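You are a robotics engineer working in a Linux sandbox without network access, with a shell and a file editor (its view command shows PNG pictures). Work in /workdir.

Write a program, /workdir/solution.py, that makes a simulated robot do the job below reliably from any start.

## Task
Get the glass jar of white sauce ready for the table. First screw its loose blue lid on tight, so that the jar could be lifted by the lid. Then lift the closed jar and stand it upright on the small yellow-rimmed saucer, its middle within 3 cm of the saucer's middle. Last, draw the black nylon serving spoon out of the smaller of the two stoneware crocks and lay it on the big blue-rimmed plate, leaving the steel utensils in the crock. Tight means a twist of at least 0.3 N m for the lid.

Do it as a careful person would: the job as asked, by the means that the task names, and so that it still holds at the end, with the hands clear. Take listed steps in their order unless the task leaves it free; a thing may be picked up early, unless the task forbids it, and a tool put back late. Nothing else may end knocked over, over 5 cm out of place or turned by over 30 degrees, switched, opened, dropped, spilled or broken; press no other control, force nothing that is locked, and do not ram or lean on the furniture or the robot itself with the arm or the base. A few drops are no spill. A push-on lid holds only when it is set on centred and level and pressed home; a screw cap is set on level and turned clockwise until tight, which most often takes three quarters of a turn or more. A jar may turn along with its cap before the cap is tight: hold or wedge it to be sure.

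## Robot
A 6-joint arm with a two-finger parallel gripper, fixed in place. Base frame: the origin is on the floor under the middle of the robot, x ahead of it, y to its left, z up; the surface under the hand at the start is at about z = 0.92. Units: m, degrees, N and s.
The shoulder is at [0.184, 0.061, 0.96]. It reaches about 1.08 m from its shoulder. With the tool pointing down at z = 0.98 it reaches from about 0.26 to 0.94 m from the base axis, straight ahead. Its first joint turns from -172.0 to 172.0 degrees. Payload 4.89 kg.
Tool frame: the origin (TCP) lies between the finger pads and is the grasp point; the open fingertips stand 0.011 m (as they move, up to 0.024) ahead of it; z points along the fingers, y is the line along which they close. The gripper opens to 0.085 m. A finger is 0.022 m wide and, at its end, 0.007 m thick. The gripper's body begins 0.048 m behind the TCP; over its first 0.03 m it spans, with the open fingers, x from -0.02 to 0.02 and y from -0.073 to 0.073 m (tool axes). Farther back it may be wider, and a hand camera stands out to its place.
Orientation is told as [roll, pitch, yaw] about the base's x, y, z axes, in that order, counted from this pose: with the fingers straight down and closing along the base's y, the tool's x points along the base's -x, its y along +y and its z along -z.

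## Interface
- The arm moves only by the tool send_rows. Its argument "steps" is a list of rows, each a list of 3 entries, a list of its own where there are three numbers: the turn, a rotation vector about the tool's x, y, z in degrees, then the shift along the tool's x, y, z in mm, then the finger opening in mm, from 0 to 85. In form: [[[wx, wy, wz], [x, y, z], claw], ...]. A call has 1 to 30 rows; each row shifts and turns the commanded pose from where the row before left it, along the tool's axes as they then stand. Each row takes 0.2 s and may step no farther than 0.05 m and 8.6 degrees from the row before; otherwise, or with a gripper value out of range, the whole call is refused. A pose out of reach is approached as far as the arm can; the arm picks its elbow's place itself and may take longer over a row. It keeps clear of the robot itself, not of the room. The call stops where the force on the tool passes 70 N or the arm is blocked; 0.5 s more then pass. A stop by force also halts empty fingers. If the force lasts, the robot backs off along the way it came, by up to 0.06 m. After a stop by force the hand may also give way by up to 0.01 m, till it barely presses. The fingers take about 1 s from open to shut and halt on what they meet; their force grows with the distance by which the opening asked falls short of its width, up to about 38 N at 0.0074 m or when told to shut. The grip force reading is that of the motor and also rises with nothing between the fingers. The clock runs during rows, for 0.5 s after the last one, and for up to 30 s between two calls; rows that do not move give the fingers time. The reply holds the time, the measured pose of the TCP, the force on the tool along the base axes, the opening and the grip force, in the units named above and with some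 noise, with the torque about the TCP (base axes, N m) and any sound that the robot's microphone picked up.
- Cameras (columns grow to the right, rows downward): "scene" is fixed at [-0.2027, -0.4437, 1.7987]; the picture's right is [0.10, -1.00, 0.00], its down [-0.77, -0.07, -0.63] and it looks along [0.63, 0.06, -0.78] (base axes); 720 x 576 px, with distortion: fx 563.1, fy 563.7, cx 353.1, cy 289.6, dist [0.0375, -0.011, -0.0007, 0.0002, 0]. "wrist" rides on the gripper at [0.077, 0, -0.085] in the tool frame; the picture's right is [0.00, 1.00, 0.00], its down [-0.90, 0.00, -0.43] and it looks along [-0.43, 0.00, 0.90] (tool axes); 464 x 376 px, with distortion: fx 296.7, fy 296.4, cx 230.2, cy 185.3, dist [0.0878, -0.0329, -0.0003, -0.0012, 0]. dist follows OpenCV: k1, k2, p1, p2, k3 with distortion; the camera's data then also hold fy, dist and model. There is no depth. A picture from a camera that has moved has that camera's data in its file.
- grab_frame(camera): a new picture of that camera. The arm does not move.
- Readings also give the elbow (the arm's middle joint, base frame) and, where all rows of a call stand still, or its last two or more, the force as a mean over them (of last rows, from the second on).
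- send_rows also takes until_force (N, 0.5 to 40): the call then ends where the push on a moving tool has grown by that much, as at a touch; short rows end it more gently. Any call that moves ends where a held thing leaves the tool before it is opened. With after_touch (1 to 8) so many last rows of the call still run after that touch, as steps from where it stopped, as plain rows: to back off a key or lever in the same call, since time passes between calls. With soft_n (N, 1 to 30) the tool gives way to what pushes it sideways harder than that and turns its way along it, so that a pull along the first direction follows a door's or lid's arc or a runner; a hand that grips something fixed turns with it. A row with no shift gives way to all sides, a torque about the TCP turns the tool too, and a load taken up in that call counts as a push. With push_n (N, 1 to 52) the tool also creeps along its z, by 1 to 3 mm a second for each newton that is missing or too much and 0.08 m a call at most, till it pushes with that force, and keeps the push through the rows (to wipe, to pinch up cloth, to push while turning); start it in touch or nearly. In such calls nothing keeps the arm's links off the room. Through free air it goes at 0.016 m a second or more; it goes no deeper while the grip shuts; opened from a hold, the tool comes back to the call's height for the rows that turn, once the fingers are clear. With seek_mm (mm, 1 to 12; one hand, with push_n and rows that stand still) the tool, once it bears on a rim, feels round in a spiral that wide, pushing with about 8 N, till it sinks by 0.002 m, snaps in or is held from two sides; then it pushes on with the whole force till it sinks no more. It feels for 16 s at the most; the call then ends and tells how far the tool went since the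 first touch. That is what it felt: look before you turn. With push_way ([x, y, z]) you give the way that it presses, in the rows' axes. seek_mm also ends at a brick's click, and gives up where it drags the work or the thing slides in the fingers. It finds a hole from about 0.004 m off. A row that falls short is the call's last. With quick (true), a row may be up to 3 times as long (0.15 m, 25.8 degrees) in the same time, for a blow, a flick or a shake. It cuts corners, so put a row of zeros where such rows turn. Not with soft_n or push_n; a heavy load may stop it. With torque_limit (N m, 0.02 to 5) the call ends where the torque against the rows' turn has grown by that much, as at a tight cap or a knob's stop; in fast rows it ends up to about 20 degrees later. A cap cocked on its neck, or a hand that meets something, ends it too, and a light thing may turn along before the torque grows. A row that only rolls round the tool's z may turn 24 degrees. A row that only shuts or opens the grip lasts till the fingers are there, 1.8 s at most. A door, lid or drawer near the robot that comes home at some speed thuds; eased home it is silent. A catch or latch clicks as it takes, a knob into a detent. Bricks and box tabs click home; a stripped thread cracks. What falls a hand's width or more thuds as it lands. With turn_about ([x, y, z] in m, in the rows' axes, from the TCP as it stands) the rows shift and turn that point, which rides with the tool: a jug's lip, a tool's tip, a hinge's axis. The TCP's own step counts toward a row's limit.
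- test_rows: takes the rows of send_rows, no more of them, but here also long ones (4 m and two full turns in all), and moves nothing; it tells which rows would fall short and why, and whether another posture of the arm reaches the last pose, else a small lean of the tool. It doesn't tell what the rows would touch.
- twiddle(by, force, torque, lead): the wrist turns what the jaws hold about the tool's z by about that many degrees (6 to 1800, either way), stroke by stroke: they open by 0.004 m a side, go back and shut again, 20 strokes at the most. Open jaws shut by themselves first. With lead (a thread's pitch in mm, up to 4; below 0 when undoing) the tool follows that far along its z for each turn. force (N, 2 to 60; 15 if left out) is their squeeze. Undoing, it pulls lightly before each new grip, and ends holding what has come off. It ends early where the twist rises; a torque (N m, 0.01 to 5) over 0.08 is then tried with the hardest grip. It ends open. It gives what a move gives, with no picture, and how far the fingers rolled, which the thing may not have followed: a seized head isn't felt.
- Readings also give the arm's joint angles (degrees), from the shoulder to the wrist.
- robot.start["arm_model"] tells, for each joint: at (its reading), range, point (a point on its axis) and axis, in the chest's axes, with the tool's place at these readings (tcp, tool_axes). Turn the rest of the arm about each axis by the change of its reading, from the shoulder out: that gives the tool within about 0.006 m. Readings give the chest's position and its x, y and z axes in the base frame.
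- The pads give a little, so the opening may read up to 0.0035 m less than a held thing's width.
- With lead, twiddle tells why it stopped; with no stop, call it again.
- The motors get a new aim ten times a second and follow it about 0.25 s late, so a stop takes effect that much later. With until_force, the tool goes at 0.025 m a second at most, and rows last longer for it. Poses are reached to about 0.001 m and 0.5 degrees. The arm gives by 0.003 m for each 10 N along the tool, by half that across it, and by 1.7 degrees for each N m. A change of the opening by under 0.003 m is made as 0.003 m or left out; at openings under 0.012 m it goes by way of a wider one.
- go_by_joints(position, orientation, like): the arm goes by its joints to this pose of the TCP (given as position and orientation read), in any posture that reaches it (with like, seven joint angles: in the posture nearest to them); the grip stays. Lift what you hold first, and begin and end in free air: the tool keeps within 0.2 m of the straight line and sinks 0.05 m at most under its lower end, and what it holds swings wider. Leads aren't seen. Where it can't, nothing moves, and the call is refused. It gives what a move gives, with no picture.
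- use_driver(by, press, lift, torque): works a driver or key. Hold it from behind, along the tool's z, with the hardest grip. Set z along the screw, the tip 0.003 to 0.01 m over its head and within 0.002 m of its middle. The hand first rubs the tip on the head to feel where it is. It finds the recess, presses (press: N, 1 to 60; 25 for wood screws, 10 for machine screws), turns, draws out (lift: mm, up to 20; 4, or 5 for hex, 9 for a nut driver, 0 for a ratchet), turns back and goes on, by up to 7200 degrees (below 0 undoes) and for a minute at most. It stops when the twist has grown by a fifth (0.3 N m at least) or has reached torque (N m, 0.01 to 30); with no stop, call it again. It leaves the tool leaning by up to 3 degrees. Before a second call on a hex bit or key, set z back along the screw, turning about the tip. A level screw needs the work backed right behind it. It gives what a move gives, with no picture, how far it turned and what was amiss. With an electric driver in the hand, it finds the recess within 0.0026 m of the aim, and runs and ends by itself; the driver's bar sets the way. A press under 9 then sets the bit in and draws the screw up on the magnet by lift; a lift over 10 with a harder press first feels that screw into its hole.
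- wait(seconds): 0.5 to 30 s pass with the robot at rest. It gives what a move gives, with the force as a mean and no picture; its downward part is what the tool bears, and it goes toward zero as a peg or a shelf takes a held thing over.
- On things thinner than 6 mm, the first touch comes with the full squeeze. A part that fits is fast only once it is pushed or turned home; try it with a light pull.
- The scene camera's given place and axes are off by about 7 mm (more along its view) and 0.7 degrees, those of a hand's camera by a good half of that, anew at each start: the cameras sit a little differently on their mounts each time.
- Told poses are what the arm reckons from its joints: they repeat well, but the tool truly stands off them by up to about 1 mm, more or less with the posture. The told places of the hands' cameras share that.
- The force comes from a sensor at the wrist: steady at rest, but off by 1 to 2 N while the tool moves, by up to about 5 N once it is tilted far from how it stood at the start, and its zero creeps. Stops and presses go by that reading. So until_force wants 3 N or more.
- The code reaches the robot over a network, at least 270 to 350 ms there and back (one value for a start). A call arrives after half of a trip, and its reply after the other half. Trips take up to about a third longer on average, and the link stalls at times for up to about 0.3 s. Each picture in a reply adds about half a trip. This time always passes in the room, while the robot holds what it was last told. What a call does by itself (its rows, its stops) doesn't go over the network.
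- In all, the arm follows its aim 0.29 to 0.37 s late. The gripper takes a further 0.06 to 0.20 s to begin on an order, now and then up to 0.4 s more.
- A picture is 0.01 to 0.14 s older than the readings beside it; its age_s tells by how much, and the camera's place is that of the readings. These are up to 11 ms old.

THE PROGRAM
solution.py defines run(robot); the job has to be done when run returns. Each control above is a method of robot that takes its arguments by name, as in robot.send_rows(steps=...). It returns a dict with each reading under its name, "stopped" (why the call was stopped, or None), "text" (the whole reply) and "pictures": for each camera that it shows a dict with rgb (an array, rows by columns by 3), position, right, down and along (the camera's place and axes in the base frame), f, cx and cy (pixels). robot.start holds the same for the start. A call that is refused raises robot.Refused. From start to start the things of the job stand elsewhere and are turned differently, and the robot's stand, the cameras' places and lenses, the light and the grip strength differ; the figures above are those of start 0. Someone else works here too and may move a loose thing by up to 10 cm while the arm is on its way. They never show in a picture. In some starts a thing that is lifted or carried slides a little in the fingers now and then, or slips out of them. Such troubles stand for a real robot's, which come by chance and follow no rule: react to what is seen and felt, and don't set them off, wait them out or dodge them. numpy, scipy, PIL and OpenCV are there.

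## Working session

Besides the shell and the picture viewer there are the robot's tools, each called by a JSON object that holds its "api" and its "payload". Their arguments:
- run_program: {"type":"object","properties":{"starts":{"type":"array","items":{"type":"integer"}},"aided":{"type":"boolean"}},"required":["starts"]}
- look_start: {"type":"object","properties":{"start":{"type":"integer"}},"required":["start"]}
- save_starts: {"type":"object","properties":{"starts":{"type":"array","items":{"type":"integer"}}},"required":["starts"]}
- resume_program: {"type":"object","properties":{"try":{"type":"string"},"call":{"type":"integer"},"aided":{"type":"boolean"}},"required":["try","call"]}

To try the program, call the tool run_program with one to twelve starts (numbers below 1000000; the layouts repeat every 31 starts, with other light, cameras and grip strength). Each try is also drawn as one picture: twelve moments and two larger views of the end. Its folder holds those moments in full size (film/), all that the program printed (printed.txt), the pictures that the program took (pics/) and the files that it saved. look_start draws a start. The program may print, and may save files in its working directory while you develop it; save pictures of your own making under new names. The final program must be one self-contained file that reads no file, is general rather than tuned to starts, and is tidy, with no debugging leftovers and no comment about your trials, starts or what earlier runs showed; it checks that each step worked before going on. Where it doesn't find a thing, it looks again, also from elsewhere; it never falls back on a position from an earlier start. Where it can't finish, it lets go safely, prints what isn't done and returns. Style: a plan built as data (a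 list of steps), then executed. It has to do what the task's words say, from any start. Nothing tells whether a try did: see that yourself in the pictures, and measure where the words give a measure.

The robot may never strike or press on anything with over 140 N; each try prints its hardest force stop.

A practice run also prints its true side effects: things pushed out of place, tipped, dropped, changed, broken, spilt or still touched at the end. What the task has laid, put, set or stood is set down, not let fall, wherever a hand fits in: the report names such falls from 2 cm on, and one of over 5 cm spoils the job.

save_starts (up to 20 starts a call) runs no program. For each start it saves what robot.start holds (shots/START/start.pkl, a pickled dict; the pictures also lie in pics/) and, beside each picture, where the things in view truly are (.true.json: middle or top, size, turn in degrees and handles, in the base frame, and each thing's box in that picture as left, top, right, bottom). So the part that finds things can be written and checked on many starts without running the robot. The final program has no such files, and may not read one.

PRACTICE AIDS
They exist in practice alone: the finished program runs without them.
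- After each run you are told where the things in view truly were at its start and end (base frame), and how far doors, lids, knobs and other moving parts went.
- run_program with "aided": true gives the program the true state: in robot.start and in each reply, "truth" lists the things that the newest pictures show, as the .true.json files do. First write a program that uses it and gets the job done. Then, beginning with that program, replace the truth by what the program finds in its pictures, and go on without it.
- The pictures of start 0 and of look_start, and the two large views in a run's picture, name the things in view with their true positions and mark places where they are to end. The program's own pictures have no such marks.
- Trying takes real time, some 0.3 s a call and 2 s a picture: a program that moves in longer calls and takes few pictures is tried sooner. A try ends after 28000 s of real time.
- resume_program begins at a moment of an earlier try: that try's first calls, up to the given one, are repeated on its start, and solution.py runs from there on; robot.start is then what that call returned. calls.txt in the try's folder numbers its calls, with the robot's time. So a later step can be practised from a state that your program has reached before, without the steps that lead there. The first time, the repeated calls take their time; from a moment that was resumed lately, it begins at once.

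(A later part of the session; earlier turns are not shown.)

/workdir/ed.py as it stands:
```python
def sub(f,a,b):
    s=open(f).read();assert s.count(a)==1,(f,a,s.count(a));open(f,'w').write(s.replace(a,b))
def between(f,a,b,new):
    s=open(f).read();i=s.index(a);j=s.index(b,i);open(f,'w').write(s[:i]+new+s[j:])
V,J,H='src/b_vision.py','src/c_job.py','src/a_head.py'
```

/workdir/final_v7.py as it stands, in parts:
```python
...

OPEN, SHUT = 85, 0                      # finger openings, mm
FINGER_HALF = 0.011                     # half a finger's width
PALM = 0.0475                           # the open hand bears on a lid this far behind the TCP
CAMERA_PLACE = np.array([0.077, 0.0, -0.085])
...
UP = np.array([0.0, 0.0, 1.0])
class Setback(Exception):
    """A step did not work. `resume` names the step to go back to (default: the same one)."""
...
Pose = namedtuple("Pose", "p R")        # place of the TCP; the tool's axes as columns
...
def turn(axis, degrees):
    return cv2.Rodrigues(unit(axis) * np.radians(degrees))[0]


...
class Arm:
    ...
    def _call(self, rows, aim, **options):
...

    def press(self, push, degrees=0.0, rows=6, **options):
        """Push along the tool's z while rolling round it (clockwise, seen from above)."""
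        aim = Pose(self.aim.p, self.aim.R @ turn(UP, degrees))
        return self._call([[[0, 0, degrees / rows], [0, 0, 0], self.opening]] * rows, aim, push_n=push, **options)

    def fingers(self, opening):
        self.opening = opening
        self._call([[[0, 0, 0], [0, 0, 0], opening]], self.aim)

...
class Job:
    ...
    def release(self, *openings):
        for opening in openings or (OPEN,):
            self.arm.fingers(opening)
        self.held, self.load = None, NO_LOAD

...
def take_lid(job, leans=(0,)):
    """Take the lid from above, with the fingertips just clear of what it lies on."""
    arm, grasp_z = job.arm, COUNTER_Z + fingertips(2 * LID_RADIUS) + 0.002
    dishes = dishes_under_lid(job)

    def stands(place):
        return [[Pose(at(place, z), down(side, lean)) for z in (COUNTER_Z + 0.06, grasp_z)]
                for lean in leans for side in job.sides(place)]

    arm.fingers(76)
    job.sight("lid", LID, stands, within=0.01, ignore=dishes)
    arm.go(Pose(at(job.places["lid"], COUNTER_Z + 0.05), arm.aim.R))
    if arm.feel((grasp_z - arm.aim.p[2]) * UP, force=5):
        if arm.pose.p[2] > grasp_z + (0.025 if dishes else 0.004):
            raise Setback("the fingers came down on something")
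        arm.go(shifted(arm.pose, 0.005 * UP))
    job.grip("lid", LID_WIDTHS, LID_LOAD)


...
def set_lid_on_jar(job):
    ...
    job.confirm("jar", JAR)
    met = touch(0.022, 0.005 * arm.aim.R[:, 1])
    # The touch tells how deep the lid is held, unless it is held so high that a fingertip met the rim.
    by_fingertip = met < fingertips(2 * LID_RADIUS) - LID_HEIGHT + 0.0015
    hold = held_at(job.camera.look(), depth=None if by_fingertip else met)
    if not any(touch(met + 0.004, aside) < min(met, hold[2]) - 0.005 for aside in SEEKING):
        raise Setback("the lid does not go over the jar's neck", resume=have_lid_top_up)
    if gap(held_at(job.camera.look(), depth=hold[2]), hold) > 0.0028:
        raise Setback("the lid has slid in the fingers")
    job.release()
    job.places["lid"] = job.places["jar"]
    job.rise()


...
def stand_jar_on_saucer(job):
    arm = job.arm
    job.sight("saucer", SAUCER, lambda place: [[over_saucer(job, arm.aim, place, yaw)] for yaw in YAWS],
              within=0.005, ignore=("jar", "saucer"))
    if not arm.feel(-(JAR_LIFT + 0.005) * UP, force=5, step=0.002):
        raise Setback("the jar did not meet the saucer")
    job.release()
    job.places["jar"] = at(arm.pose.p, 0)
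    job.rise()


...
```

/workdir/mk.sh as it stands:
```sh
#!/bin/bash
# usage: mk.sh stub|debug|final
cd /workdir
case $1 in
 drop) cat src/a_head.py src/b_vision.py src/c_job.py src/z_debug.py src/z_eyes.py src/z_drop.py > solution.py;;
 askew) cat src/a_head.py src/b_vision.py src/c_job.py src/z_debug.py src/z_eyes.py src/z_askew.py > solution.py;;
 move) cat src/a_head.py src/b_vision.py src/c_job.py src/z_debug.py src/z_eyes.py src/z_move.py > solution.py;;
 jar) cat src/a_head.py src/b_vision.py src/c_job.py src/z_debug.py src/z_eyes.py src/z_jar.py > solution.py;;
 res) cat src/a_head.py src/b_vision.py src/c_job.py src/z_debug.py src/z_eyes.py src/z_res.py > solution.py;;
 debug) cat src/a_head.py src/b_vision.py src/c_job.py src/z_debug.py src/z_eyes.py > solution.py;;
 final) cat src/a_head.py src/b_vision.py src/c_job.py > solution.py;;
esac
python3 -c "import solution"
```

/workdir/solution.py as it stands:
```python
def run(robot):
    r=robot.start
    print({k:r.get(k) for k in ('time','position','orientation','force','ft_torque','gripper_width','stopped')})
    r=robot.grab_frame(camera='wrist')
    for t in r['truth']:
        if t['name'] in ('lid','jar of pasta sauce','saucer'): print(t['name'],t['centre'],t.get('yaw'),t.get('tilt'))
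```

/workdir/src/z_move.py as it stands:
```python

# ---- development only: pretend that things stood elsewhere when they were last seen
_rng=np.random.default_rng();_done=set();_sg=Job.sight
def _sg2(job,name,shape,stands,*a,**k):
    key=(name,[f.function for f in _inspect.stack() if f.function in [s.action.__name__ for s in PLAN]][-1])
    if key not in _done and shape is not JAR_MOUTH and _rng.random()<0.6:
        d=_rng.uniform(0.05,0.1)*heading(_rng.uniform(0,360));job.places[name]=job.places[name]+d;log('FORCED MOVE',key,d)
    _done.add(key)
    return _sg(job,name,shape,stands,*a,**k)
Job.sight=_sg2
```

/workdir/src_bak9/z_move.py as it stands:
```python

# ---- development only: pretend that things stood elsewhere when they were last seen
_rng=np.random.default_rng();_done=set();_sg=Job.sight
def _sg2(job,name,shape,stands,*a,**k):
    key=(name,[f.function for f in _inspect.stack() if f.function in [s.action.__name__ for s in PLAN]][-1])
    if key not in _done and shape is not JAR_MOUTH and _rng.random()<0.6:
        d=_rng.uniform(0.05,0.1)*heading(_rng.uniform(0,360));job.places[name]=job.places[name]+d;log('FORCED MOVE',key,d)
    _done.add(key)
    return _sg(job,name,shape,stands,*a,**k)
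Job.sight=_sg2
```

```bash
cd /workdir && cat > /tmp/e4.py <<'EOF'
from ed import *
between(H,'''    def press(self, push''','''    def fingers(self''','''    def press(self, push, degrees=0.0, rows=6):
        """Push along the tool's z while rolling round it (clockwise, seen from above); tells whether it jammed."""
        aim = Pose(self.aim.p, self.aim.R @ turn(UP, degrees))
        stopped = self._call([[[0, 0, degrees / rows], [0, 0, 0], self.opening]] * rows, aim, push_n=push)
        return bool(stopped) and "left the tool" not in stopped

''')
sub(H,'''OPEN, SHUT = 85, 0                      # finger openings, mm
''','''OPEN, SHUT = 85, 0                      # finger openings, mm
EASED = 64                              # just off the lid; opened wide in one go, the fingers may jolt the jar
''')
sub(J,'''        raise Setback("the lid has slid in the fingers")
    job.release()
''','''        raise Setback("the lid has slid in the fingers")
    job.release(EASED, OPEN)
''')
sub(J,'''        raise Setback("the jar did not meet the saucer")
    job.release()
''','''        raise Setback("the jar did not meet the saucer")
    job.release(EASED, OPEN)
''')
sub(J,'''force=5)
    job.release()


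def recover''','''force=5)
    job.release(EASED, OPEN)


def recover''')
EOF
PYTHONPATH=. python3 /tmp/e4.py && grep -n "\.press(" src/*.py && rm -rf src_bak10 && cp -r src src_bak10 && ./mk.sh final && cp solution.py final_v8.py && awk 'length>120{print FNR": "length}' solution.py; diff final_v7.py final_v8.py
```

```text
src/c_job.py:493:        askew = arm.pose.p[2] > palm_z + 0.006 or arm.press(PALM_PUSH)
src/c_job.py:495:            askew = arm.press(PALM_PUSH, NUDGE, rows=3)
src/c_job.py:497:        arm.press(2)
46a47
> EASED = 64                              # just off the lid; opened wide in one go, the fingers may jolt the jar
342,343c343,344
<     def press(self, push, degrees=0.0, rows=6, **options):
<         """Push along the tool's z while rolling round it (clockwise, seen from above)."""
---
>     def press(self, push, degrees=0.0, rows=6):
>         """Push along the tool's z while rolling round it (clockwise, seen from above); tells whether it jammed."""
345c346,347
<         return self._call([[[0, 0, degrees / rows], [0, 0, 0], self.opening]] * rows, aim, push_n=push, **options)
---
>         stopped = self._call([[[0, 0, degrees / rows], [0, 0, 0], self.opening]] * rows, aim, push_n=push)
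>         return bool(stopped) and "left the tool" not in stopped
1197c1199
<     job.release()
---
>     job.release(EASED, OPEN)
1298c1300
<     job.release()
---
>     job.release(EASED, OPEN)
1534c1536
<     job.release()
---
>     job.release(EASED, OPEN)
```

{"api": "run_program", "payload": {"starts": [536,537,538,539,540,541,542,543,549,555,559,586]}}

```text
start 536: the program ran to its end; ended at 388 s after 216 calls; force stops 0; side effects: none; picture: runs/096_start536/film.png
truly, at the start (base frame, m): jar of pasta sauce middle [0.508, -0.392, 0.999], turned 2.0 degrees; saucer middle [0.095, -0.531, 0.929], turned -87.0 degrees; serving spoon middle [0.649, -0.661, 1.077], turned -130.0 degrees; dinner plate middle [0.61, -0.197, 0.932], turned 135.0 degrees
truly, at the end (base frame, m): jar of pasta sauce middle [0.095, -0.531, 1.006], turned -60.0 degrees; saucer middle [0.095, -0.531, 0.929], turned -87.0 degrees; serving spoon middle [0.595, -0.186, 0.948], turned -40.0 degrees; dinner plate middle [0.61, -0.197, 0.932], turned 135.0 degrees; spatula middle [0.82, -0.484, 1.069], turned 29.0 degrees; slotted turner middle [0.775, -0.541, 1.092], turned -153.0 degrees
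truly, parts that move: sink-side top drawer slides from 0 (shut) to 420 (open) mm: 0 at the start, 0 to 0 on the way, 0 at the end; blind cord pull turns from -1 (shut) to 40 (open) degrees: 0 at the start, 0 to 0 on the way, 0 at the end
lay the spoon on the plate: the held thing slipped out of the fingers
Done: the closed jar stands on the saucer and the black spoon lies on the plate.

start 537: the program ran to its end; ended at 296 s after 174 calls; force stops 0; side effects: none; picture: runs/096_start537/film.png
truly, at the start (base frame, m): jar of pasta sauce middle [0.444, -0.573, 0.999], turned -122.0 degrees; saucer middle [0.236, -0.703, 0.929], turned 17.0 degrees; serving spoon middle [0.72, -0.661, 1.077], turned -130.0 degrees; dinner plate middle [0.529, -0.371, 0.932], turned 39.0 degrees; lid middle [0.285, -0.469, 0.927], turned 135.0 degrees
truly, at the end (base frame, m): jar of pasta sauce middle [0.236, -0.703, 1.006], turned -155.0 degrees; saucer middle [0.236, -0.703, 0.929], turned 17.0 degrees; serving spoon middle [0.512, -0.346, 0.948], turned -53.0 degrees; dinner plate middle [0.529, -0.371, 0.932], turned 39.0 degrees; slotted turner middle [0.707, -0.611, 1.073], turned 116.0 degrees; serving spoon middle [0.752, -0.617, 1.064], turned 1.0 degrees; slotted turner middle [0.844, -0.536, 1.09], turned -155.0 degrees; small stoneware crock middle [0.73, -0.631, 1.016], turned 134.0 degrees; spatula middle [0.891, -0.484, 1.07], turned 29.0 degrees; big stoneware crock middle [0.875, -0.515, 1.023], turned 135.0 degrees; poppy mug middle [0.755, -0.662, 1.473], turned -135.0 degrees; poppy mug middle [0.859, -0.556, 1.473], turned -133.0 degrees
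truly, parts that move: sink-side top drawer slides from 0 (shut) to 420 (open) mm: 0 at the start, 0 to 0 on the way, 0 at the end; blind cord pull turns from -1 (shut) to 40 (open) degrees: 0 at the start, 0 to 0 on the way, 0 at the end
Done: the closed jar stands on the saucer and the black spoon lies on the plate.

start 538: the program ran to its end; ended at 313 s after 189 calls; force stops 0; side effects: none; picture: runs/096_start538/film.png
truly, at the start (base frame, m): jar of pasta sauce middle [0.487, -0.45, 0.999], turned 6.0 degrees; saucer middle [0.366, -0.717, 0.929], turned 9.0 degrees; serving spoon middle [0.685, -0.626, 1.077], turned -130.0 degrees; dinner plate middle [0.573, -0.185, 0.932], turned -39.0 degrees; lid middle [0.255, -0.382, 0.927], turned 135.0 degrees
truly, at the end (base frame, m): jar of pasta sauce middle [0.367, -0.718, 1.006], turned -29.0 degrees; saucer middle [0.366, -0.717, 0.929], turned 9.0 degrees; serving spoon middle [0.546, -0.177, 0.948], turned -16.0 degrees; dinner plate middle [0.573, -0.185, 0.932], turned -39.0 degrees; spatula middle [0.855, -0.449, 1.07], turned 29.0 degrees; slotted turner middle [0.811, -0.507, 1.091], turned -152.0 degrees; big stoneware crock middle [0.84, -0.479, 1.023], turned 135.0 degrees; slotted turner middle [0.671, -0.575, 1.073], turned 116.0 degrees; serving spoon middle [0.717, -0.583, 1.064], turned 0.0 degrees; small stoneware crock middle [0.694, -0.595, 1.016], turned 135.0 degrees
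truly, parts that move: hot tap turns from 0 (shut) to 80 (open) degrees: 0 at the start, 0 to 0 on the way, 0 at the end; tap spout turns from -45 (shut) to 45 (open) degrees: 0 at the start, 0 to 0 on the way, 0 at the end
Done: the closed jar stands on the saucer and the black spoon lies on the plate.

start 539: the program ran to its end; ended at 319 s after 181 calls; force stops 0; side effects: none; picture: runs/096_start539/film.png
truly, at the start (base frame, m): jar of pasta sauce middle [0.293, -0.381, 0.999], turned -48.0 degrees; saucer middle [0.185, -0.697, 0.929], turned -56.0 degrees; serving spoon middle [0.649, -0.661, 1.077], turned -130.0 degrees; dinner plate middle [0.537, -0.257, 0.932], turned -87.0 degrees
truly, at the end (base frame, m): jar of pasta sauce middle [0.19, -0.695, 1.006], turned -79.0 degrees; saucer middle [0.185, -0.697, 0.929], turned -56.0 degrees; serving spoon middle [0.511, -0.234, 0.948], turned -36.0 degrees; dinner plate middle [0.537, -0.257, 0.932], turned -87.0 degrees; spatula middle [0.82, -0.484, 1.07], turned 29.0 degrees; slotted turner middle [0.776, -0.542, 1.092], turned -153.0 degrees; slotted turner middle [0.635, -0.611, 1.073], turned 116.0 degrees; serving spoon middle [0.68, -0.615, 1.064], turned 3.0 degrees; big stoneware crock middle [0.805, -0.515, 1.023], turned 135.0 degrees; small stoneware crock middle [0.659, -0.631, 1.016], turned 135.0 degrees
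truly, parts that move: sink-side top drawer slides from 0 (shut) to 420 (open) mm: 0 at the start, 0 to 0 on the way, 0 at the end
Done: the closed jar stands on the saucer and the black spoon lies on the plate.

start 540: the program ran to its end; ended at 318 s after 193 calls; force stops 0; side effects: none; picture: runs/096_start540/film.png
truly, at the start (base frame, m): jar of pasta sauce middle [0.462, -0.537, 0.999], turned 6.0 degrees; saucer middle [0.313, -0.619, 0.929], turned -43.0 degrees; serving spoon middle [0.685, -0.626, 1.077], turned -130.0 degrees; dinner plate middle [0.631, -0.255, 0.932], turned 44.0 degrees; lid middle [0.265, -0.371, 0.927], turned 135.0 degrees
truly, at the end (base frame, m): jar of pasta sauce middle [0.313, -0.618, 1.006], turned -22.0 degrees; saucer middle [0.313, -0.619, 0.929], turned -43.0 degrees; serving spoon middle [0.602, -0.251, 0.948], turned -8.0 degrees; dinner plate middle [0.631, -0.255, 0.932], turned 44.0 degrees; spatula middle [0.855, -0.449, 1.069], turned 29.0 degrees; slotted turner middle [0.811, -0.506, 1.091], turned -152.0 degrees; big stoneware crock middle [0.84, -0.479, 1.023], turned 135.0 degrees; slotted turner middle [0.671, -0.575, 1.073], turned 116.0 degrees; serving spoon middle [0.717, -0.583, 1.064], turned 0.0 degrees; small stoneware crock middle [0.694, -0.595, 1.016], turned 135.0 degrees; coral pattern mug middle [0.935, -0.411, 1.473], turned -134.0 degrees; poppy mug middle [0.824, -0.52, 1.473], turned -133.0 degrees
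truly, parts that move: hot tap turns from 0 (shut) to 80 (open) degrees: 0 at the start, 0 to 0 on the way, 0 at the end
Done: the closed jar stands on the saucer and the black spoon lies on the plate.

start 541: the program ran to its end; ended at 319 s after 218 calls; force stops 0; side effects: none; picture: runs/096_start541/film.png
truly, at the start (base frame, m): jar of pasta sauce middle [0.383, -0.59, 0.999], turned 59.0 degrees; saucer middle [0.056, -0.633, 0.929], turned 130.0 degrees; serving spoon middle [0.649, -0.661, 1.077], turned -130.0 degrees; dinner plate middle [0.524, -0.284, 0.932], turned 13.0 degrees; lid middle [0.115, -0.522, 0.927], turned 135.0 degrees
truly, at the end (base frame, m): jar of pasta sauce middle [0.056, -0.632, 1.006], turned 17.0 degrees; saucer middle [0.056, -0.633, 0.929], turned 130.0 degrees; serving spoon middle [0.503, -0.265, 0.948], turned -37.0 degrees; dinner plate middle [0.524, -0.284, 0.932], turned 13.0 degrees; slotted turner middle [0.635, -0.611, 1.073], turned 116.0 degrees; slotted turner middle [0.777, -0.545, 1.092], turned -151.0 degrees; spatula middle [0.82, -0.484, 1.07], turned 29.0 degrees; serving spoon middle [0.681, -0.617, 1.064], turned 1.0 degrees; big stoneware crock middle [0.805, -0.515, 1.023], turned 135.0 degrees; small stoneware crock middle [0.659, -0.631, 1.016], turned 135.0 degrees; poppy mug middle [0.789, -0.556, 1.473], turned -133.0 degrees
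truly, parts that move: sink-side top drawer slides from 0 (shut) to 420 (open) mm: 0 at the start, 0 to 0 on the way, 0 at the end; hot tap turns from 0 (shut) to 80 (open) degrees: 0 at the start, 0 to 0 on the way, 0 at the end; tap spout turns from -45 (shut) to 45 (open) degrees: 0 at the start, 0 to 0 on the way, 0 at the end
Done: the closed jar stands on the saucer and the black spoon lies on the plate.

start 542: the program ran to its end; ended at 313 s after 177 calls; force stops 0; side effects: none; picture: runs/096_start542/film.png
truly, at the start (base frame, m): jar of pasta sauce middle [0.439, -0.388, 0.999], turned -130.0 degrees; saucer middle [0.086, -0.614, 0.929], turned -162.0 degrees; serving spoon middle [0.579, -0.661, 1.077], turned -130.0 degrees; dinner plate middle [0.532, -0.204, 0.932], turned 135.0 degrees; lid middle [0.214, -0.352, 0.927], turned 135.0 degrees
truly, at the end (base frame, m): jar of pasta sauce middle [0.085, -0.615, 1.006], turned 174.0 degrees; saucer middle [0.086, -0.614, 0.929], turned -162.0 degrees; serving spoon middle [0.509, -0.189, 0.948], turned -29.0 degrees; dinner plate middle [0.532, -0.204, 0.932], turned 135.0 degrees; spatula middle [0.749, -0.484, 1.07], turned 29.0 degrees; slotted turner middle [0.706, -0.544, 1.092], turned -151.0 degrees; big stoneware crock middle [0.734, -0.515, 1.023], turned 135.0 degrees; slotted turner middle [0.565, -0.611, 1.073], turned 116.0 degrees; serving spoon middle [0.61, -0.616, 1.064], turned 2.0 degrees; small stoneware crock middle [0.588, -0.631, 1.016], turned 135.0 degrees
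truly, parts that move: sink-side top drawer slides from 0 (shut) to 420 (open) mm: 0 at the start, 0 to 0 on the way, 0 at the end
Done: the closed jar stands on the saucer and the black spoon lies on the plate.

start 543: the program ran to its end; ended at 342 s after 198 calls; force stops 0; side effects: none; picture: runs/096_start543/film.png
truly, at the start (base frame, m): jar of pasta sauce middle [0.48, -0.53, 0.999], turned -120.0 degrees; saucer middle [0.226, -0.679, 0.929], turned 14.0 degrees; serving spoon middle [0.649, -0.661, 1.077], turned -130.0 degrees; dinner plate middle [0.594, -0.212, 0.932], turned 135.0 degrees; lid middle [0.276, -0.361, 0.927], turned 135.0 degrees
truly, at the end (base frame, m): jar of pasta sauce middle [0.227, -0.676, 1.006], turned -160.0 degrees; saucer middle [0.226, -0.679, 0.929], turned 14.0 degrees; serving spoon middle [0.571, -0.192, 0.948], turned -26.0 degrees; dinner plate middle [0.594, -0.212, 0.932], turned 135.0 degrees; spatula middle [0.82, -0.484, 1.069], turned 29.0 degrees; slotted turner middle [0.774, -0.537, 1.09], turned -154.0 degrees; big stoneware crock middle [0.805, -0.515, 1.023], turned 135.0 degrees; slotted turner middle [0.635, -0.611, 1.073], turned 116.0 degrees; serving spoon middle [0.683, -0.62, 1.064], turned -1.0 degrees; small stoneware crock middle [0.659, -0.631, 1.016], turned 135.0 degrees
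truly, parts that move: sink-side top drawer slides from 0 (shut) to 420 (open) mm: 0 at the start, 0 to 0 on the way, 0 at the end; hot tap turns from 0 (shut) to 80 (open) degrees: 0 at the start, 0 to 0 on the way, 0 at the end
Done: the closed jar stands on the saucer and the black spoon lies on the plate.

start 549: the program ran to its end; ended at 324 s after 231 calls; force stops 0; side effects: none; picture: runs/096_start549/film.png
truly, at the start (base frame, m): jar of pasta sauce middle [0.362, -0.458, 0.999], turned -21.0 degrees; saucer middle [0.206, -0.713, 0.929], turned 38.0 degrees; serving spoon middle [0.579, -0.661, 1.077], turned -130.0 degrees; dinner plate middle [0.449, -0.22, 0.932], turned 62.0 degrees; slotted turner middle [0.564, -0.611, 1.073], turned 117.0 degrees
truly, at the end (base frame, m): jar of pasta sauce middle [0.206, -0.714, 1.006], turned -56.0 degrees; saucer middle [0.206, -0.713, 0.929], turned 38.0 degrees; serving spoon middle [0.424, -0.202, 0.948], turned -25.0 degrees; dinner plate middle [0.449, -0.22, 0.932], turned 62.0 degrees; spatula middle [0.749, -0.484, 1.07], turned 29.0 degrees; slotted turner middle [0.703, -0.537, 1.09], turned -154.0 degrees; slotted turner middle [0.565, -0.611, 1.073], turned 116.0 degrees; big stoneware crock middle [0.734, -0.515, 1.023], turned 135.0 degrees; serving spoon middle [0.61, -0.618, 1.064], turned 1.0 degrees; small stoneware crock middle [0.588, -0.631, 1.016], turned 135.0 degrees
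Done: the closed jar stands on the saucer and the black spoon lies on the plate.

start 555: the program ran to its end; ended at 476 s after 273 calls; force stops 0; side effects: none; picture: runs/096_start555/film.png
truly, at the start (base frame, m): jar of pasta sauce middle [0.566, -0.429, 0.999], turned -145.0 degrees; saucer middle [0.306, -0.661, 0.929], turned -93.0 degrees; serving spoon middle [0.579, -0.661, 1.077], turned -130.0 degrees; dinner plate middle [0.426, -0.239, 0.932], turned 120.0 degrees; lid middle [0.206, -0.359, 0.927], turned 135.0 degrees; slotted turner middle [0.564, -0.611, 1.073], turned 117.0 degrees; serving spoon middle [0.612, -0.62, 1.064], turned -1.0 degrees; slotted turner middle [0.708, -0.547, 1.092], turned -149.0 degrees; small stoneware crock middle [0.588, -0.631, 1.016], turned 135.0 degrees
truly, at the end (base frame, m): jar of pasta sauce middle [0.307, -0.661, 1.006], turned -168.0 degrees; saucer middle [0.306, -0.661, 0.929], turned -93.0 degrees; serving spoon middle [0.403, -0.224, 0.948], turned -30.0 degrees; dinner plate middle [0.426, -0.239, 0.932], turned 120.0 degrees; spatula middle [0.749, -0.484, 1.069], turned 29.0 degrees; slotted turner middle [0.705, -0.542, 1.092], turned -152.0 degrees; slotted turner middle [0.565, -0.611, 1.073], turned 116.0 degrees; big stoneware crock middle [0.734, -0.515, 1.023], turned 135.0 degrees; serving spoon middle [0.611, -0.618, 1.064], turned 1.0 degrees; small stoneware crock middle [0.588, -0.631, 1.016], turned 135.0 degrees; lid middle [0.307, -0.661, 1.082], turned 124.0 degrees
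truly, parts that move: sink-side top drawer slides from 0 (shut) to 420 (open) mm: 0 at the start, 0 to 0 on the way, 0 at the end; blind cord pull turns from -1 (shut) to 40 (open) degrees: 0 at the start, 0 to 0 on the way, 0 at the end
Done: the closed jar stands on the saucer and the black spoon lies on the plate.

start 559: the program ran to its end; ended at 295 s after 172 calls; force stops 0; side effects: none; picture: runs/096_start559/film.png
truly, at the start (base frame, m): jar of pasta sauce middle [0.487, -0.445, 0.999], turned 16.0 degrees; saucer middle [0.231, -0.539, 0.929], turned -92.0 degrees; serving spoon middle [0.685, -0.696, 1.077], turned -130.0 degrees; dinner plate middle [0.669, -0.208, 0.932], turned 135.0 degrees; lid middle [0.351, -0.356, 0.927], turned 135.0 degrees; slotted turner middle [0.671, -0.647, 1.073], turned 117.0 degrees
truly, at the end (base frame, m): jar of pasta sauce middle [0.231, -0.54, 1.006], turned -24.0 degrees; saucer middle [0.231, -0.539, 0.929], turned -92.0 degrees; serving spoon middle [0.641, -0.196, 0.948], turned -2.0 degrees; dinner plate middle [0.669, -0.208, 0.932], turned 135.0 degrees; spatula middle [0.855, -0.519, 1.07], turned 29.0 degrees; slotted turner middle [0.81, -0.574, 1.09], turned -153.0 degrees; big stoneware crock middle [0.84, -0.55, 1.023], turned 135.0 degrees; slotted turner middle [0.671, -0.646, 1.073], turned 116.0 degrees; serving spoon middle [0.717, -0.654, 1.064], turned 0.0 degrees; coral pattern mug middle [0.935, -0.482, 1.473], turned -134.0 degrees
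Done: the closed jar stands on the saucer and the black spoon lies on the plate.

start 586: the program ran to its end; ended at 478 s after 308 calls; force stops 0; side effects: none; picture: runs/096_start586/film.png
truly, at the start (base frame, m): jar of pasta sauce middle [0.566, -0.429, 0.999], turned -145.0 degrees; saucer middle [0.306, -0.661, 0.929], turned -93.0 degrees; serving spoon middle [0.579, -0.661, 1.077], turned -130.0 degrees; dinner plate middle [0.426, -0.239, 0.932], turned 120.0 degrees; lid middle [0.206, -0.359, 0.927], turned 135.0 degrees; slotted turner middle [0.564, -0.611, 1.073], turned 117.0 degrees
truly, at the end (base frame, m): jar of pasta sauce middle [0.306, -0.662, 1.006], turned -167.0 degrees; saucer middle [0.306, -0.661, 0.929], turned -93.0 degrees; serving spoon middle [0.399, -0.224, 0.948], turned -29.0 degrees; dinner plate middle [0.426, -0.239, 0.932], turned 120.0 degrees; spatula middle [0.749, -0.484, 1.069], turned 29.0 degrees; slotted turner middle [0.704, -0.541, 1.092], turned -153.0 degrees; slotted turner middle [0.565, -0.61, 1.073], turned 117.0 degrees; serving spoon middle [0.609, -0.615, 1.065], turned 3.0 degrees; big stoneware crock middle [0.734, -0.515, 1.023], turned 135.0 degrees; small stoneware crock middle [0.588, -0.631, 1.016], turned 135.0 degrees; lid middle [0.306, -0.662, 1.082], turned 124.0 degrees
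truly, parts that move: sink-side top drawer slides from 0 (shut) to 420 (open) mm: 0 at the start, 0 to 0 on the way, 0 at the end
Done: the closed jar stands on the saucer and the black spoon lies on the plate.
```

View /workdir/runs/096_start536/film.png

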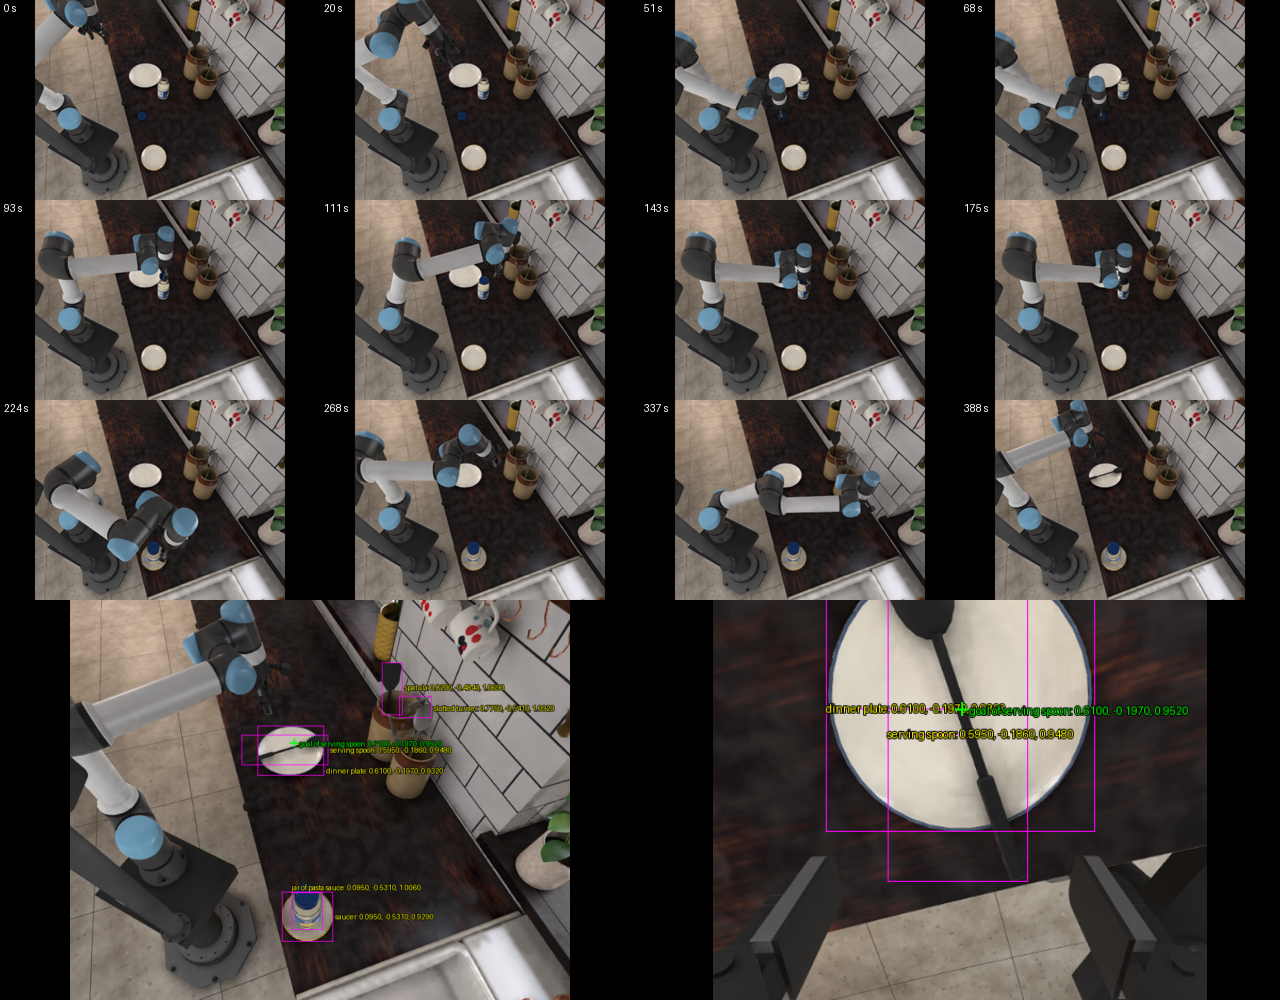

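```bash
cd /workdir && cmp solution.py final_v8.py && cmp solution.py runs/096_start586/solution.py && echo same && python3 - <<'EOF'
from PIL import Image,ImageDraw
import glob
rs=sorted(glob.glob('/workdir/runs/096_start*'))
W,H=450,360
im=Image.new('RGB',(W*4,H*3))
for i,r in enumerate(rs):
    f=sorted(glob.glob(r+'/film/*.png'))[-1]
    p=Image.open(f).convert('RGB').resize((W,H));ImageDraw.Draw(p).text((5,5),r[-3:],fill=(255,255,0));im.paste(p,(W*(i%4),H*(i//4)))
im.save('/workdir/v/ends.png')
EOF
grep -n "open(\|truth\|pickle\|imwrite\|inspect" solution.py | grep -v "_open("
```

```text
same
```

View /workdir/v/ends.png

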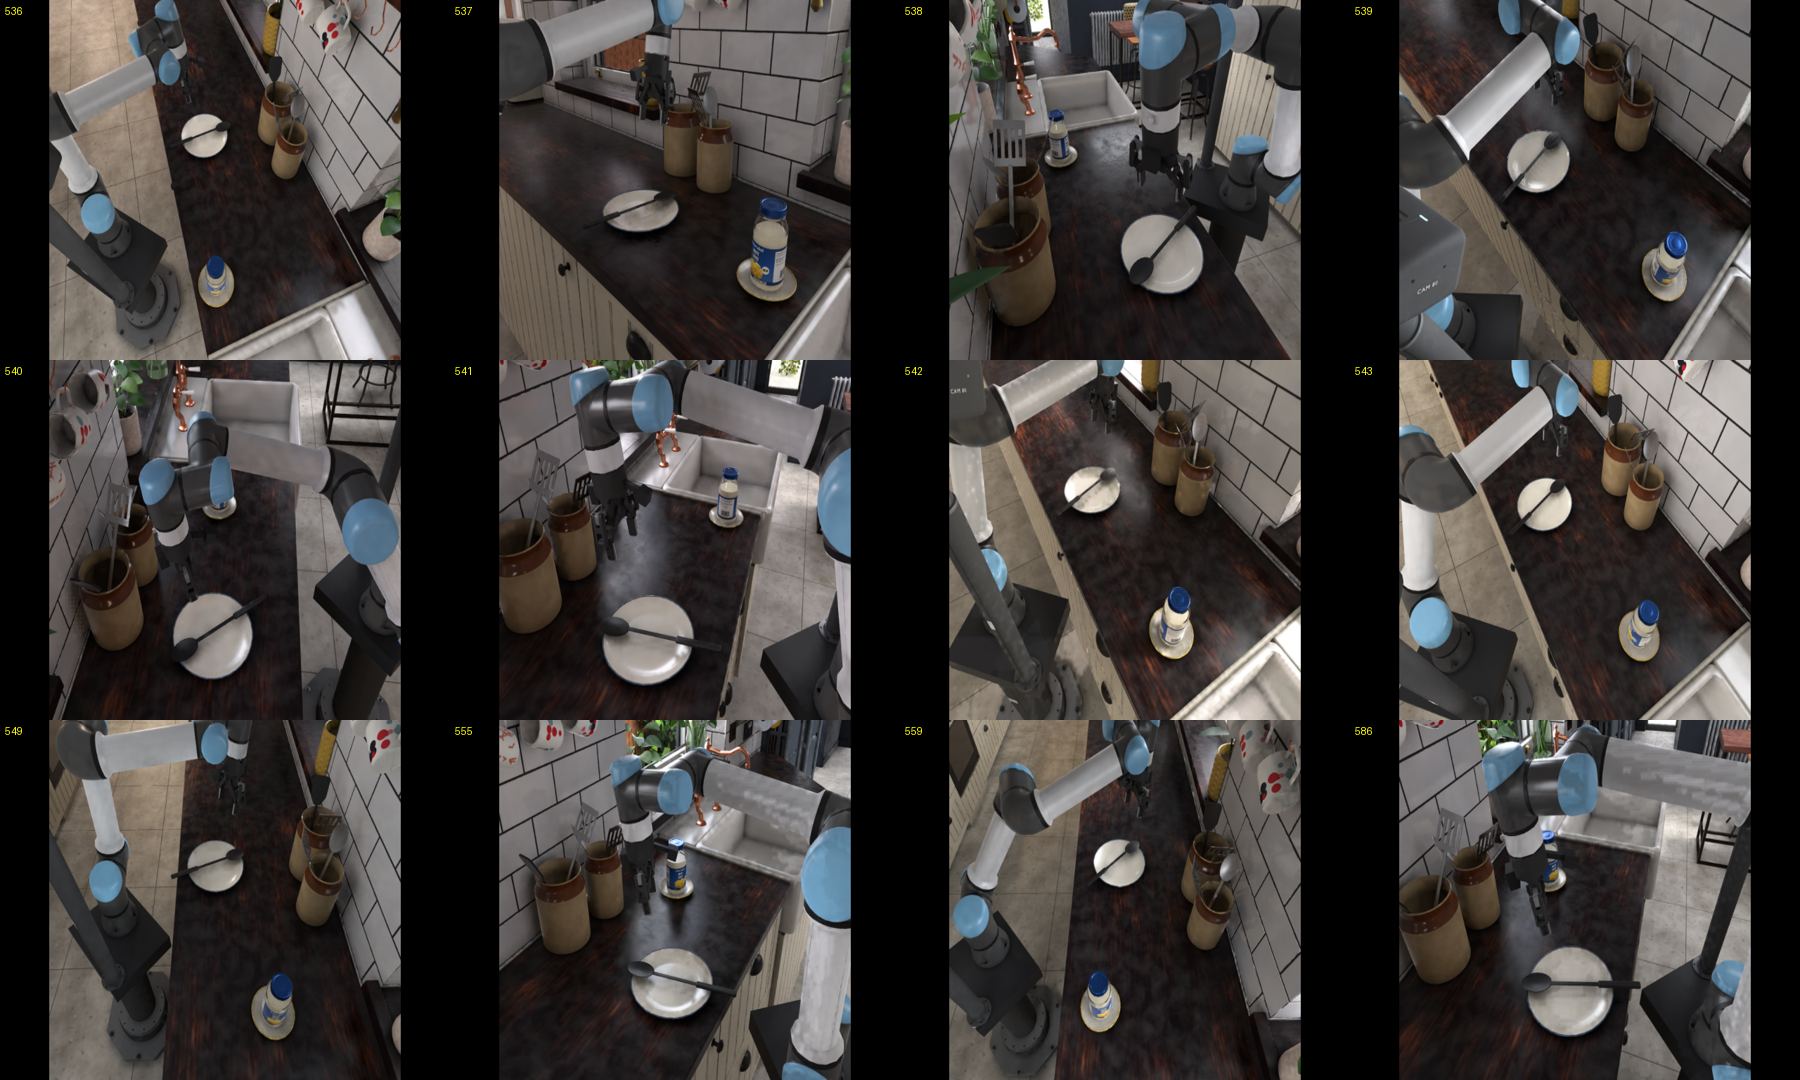

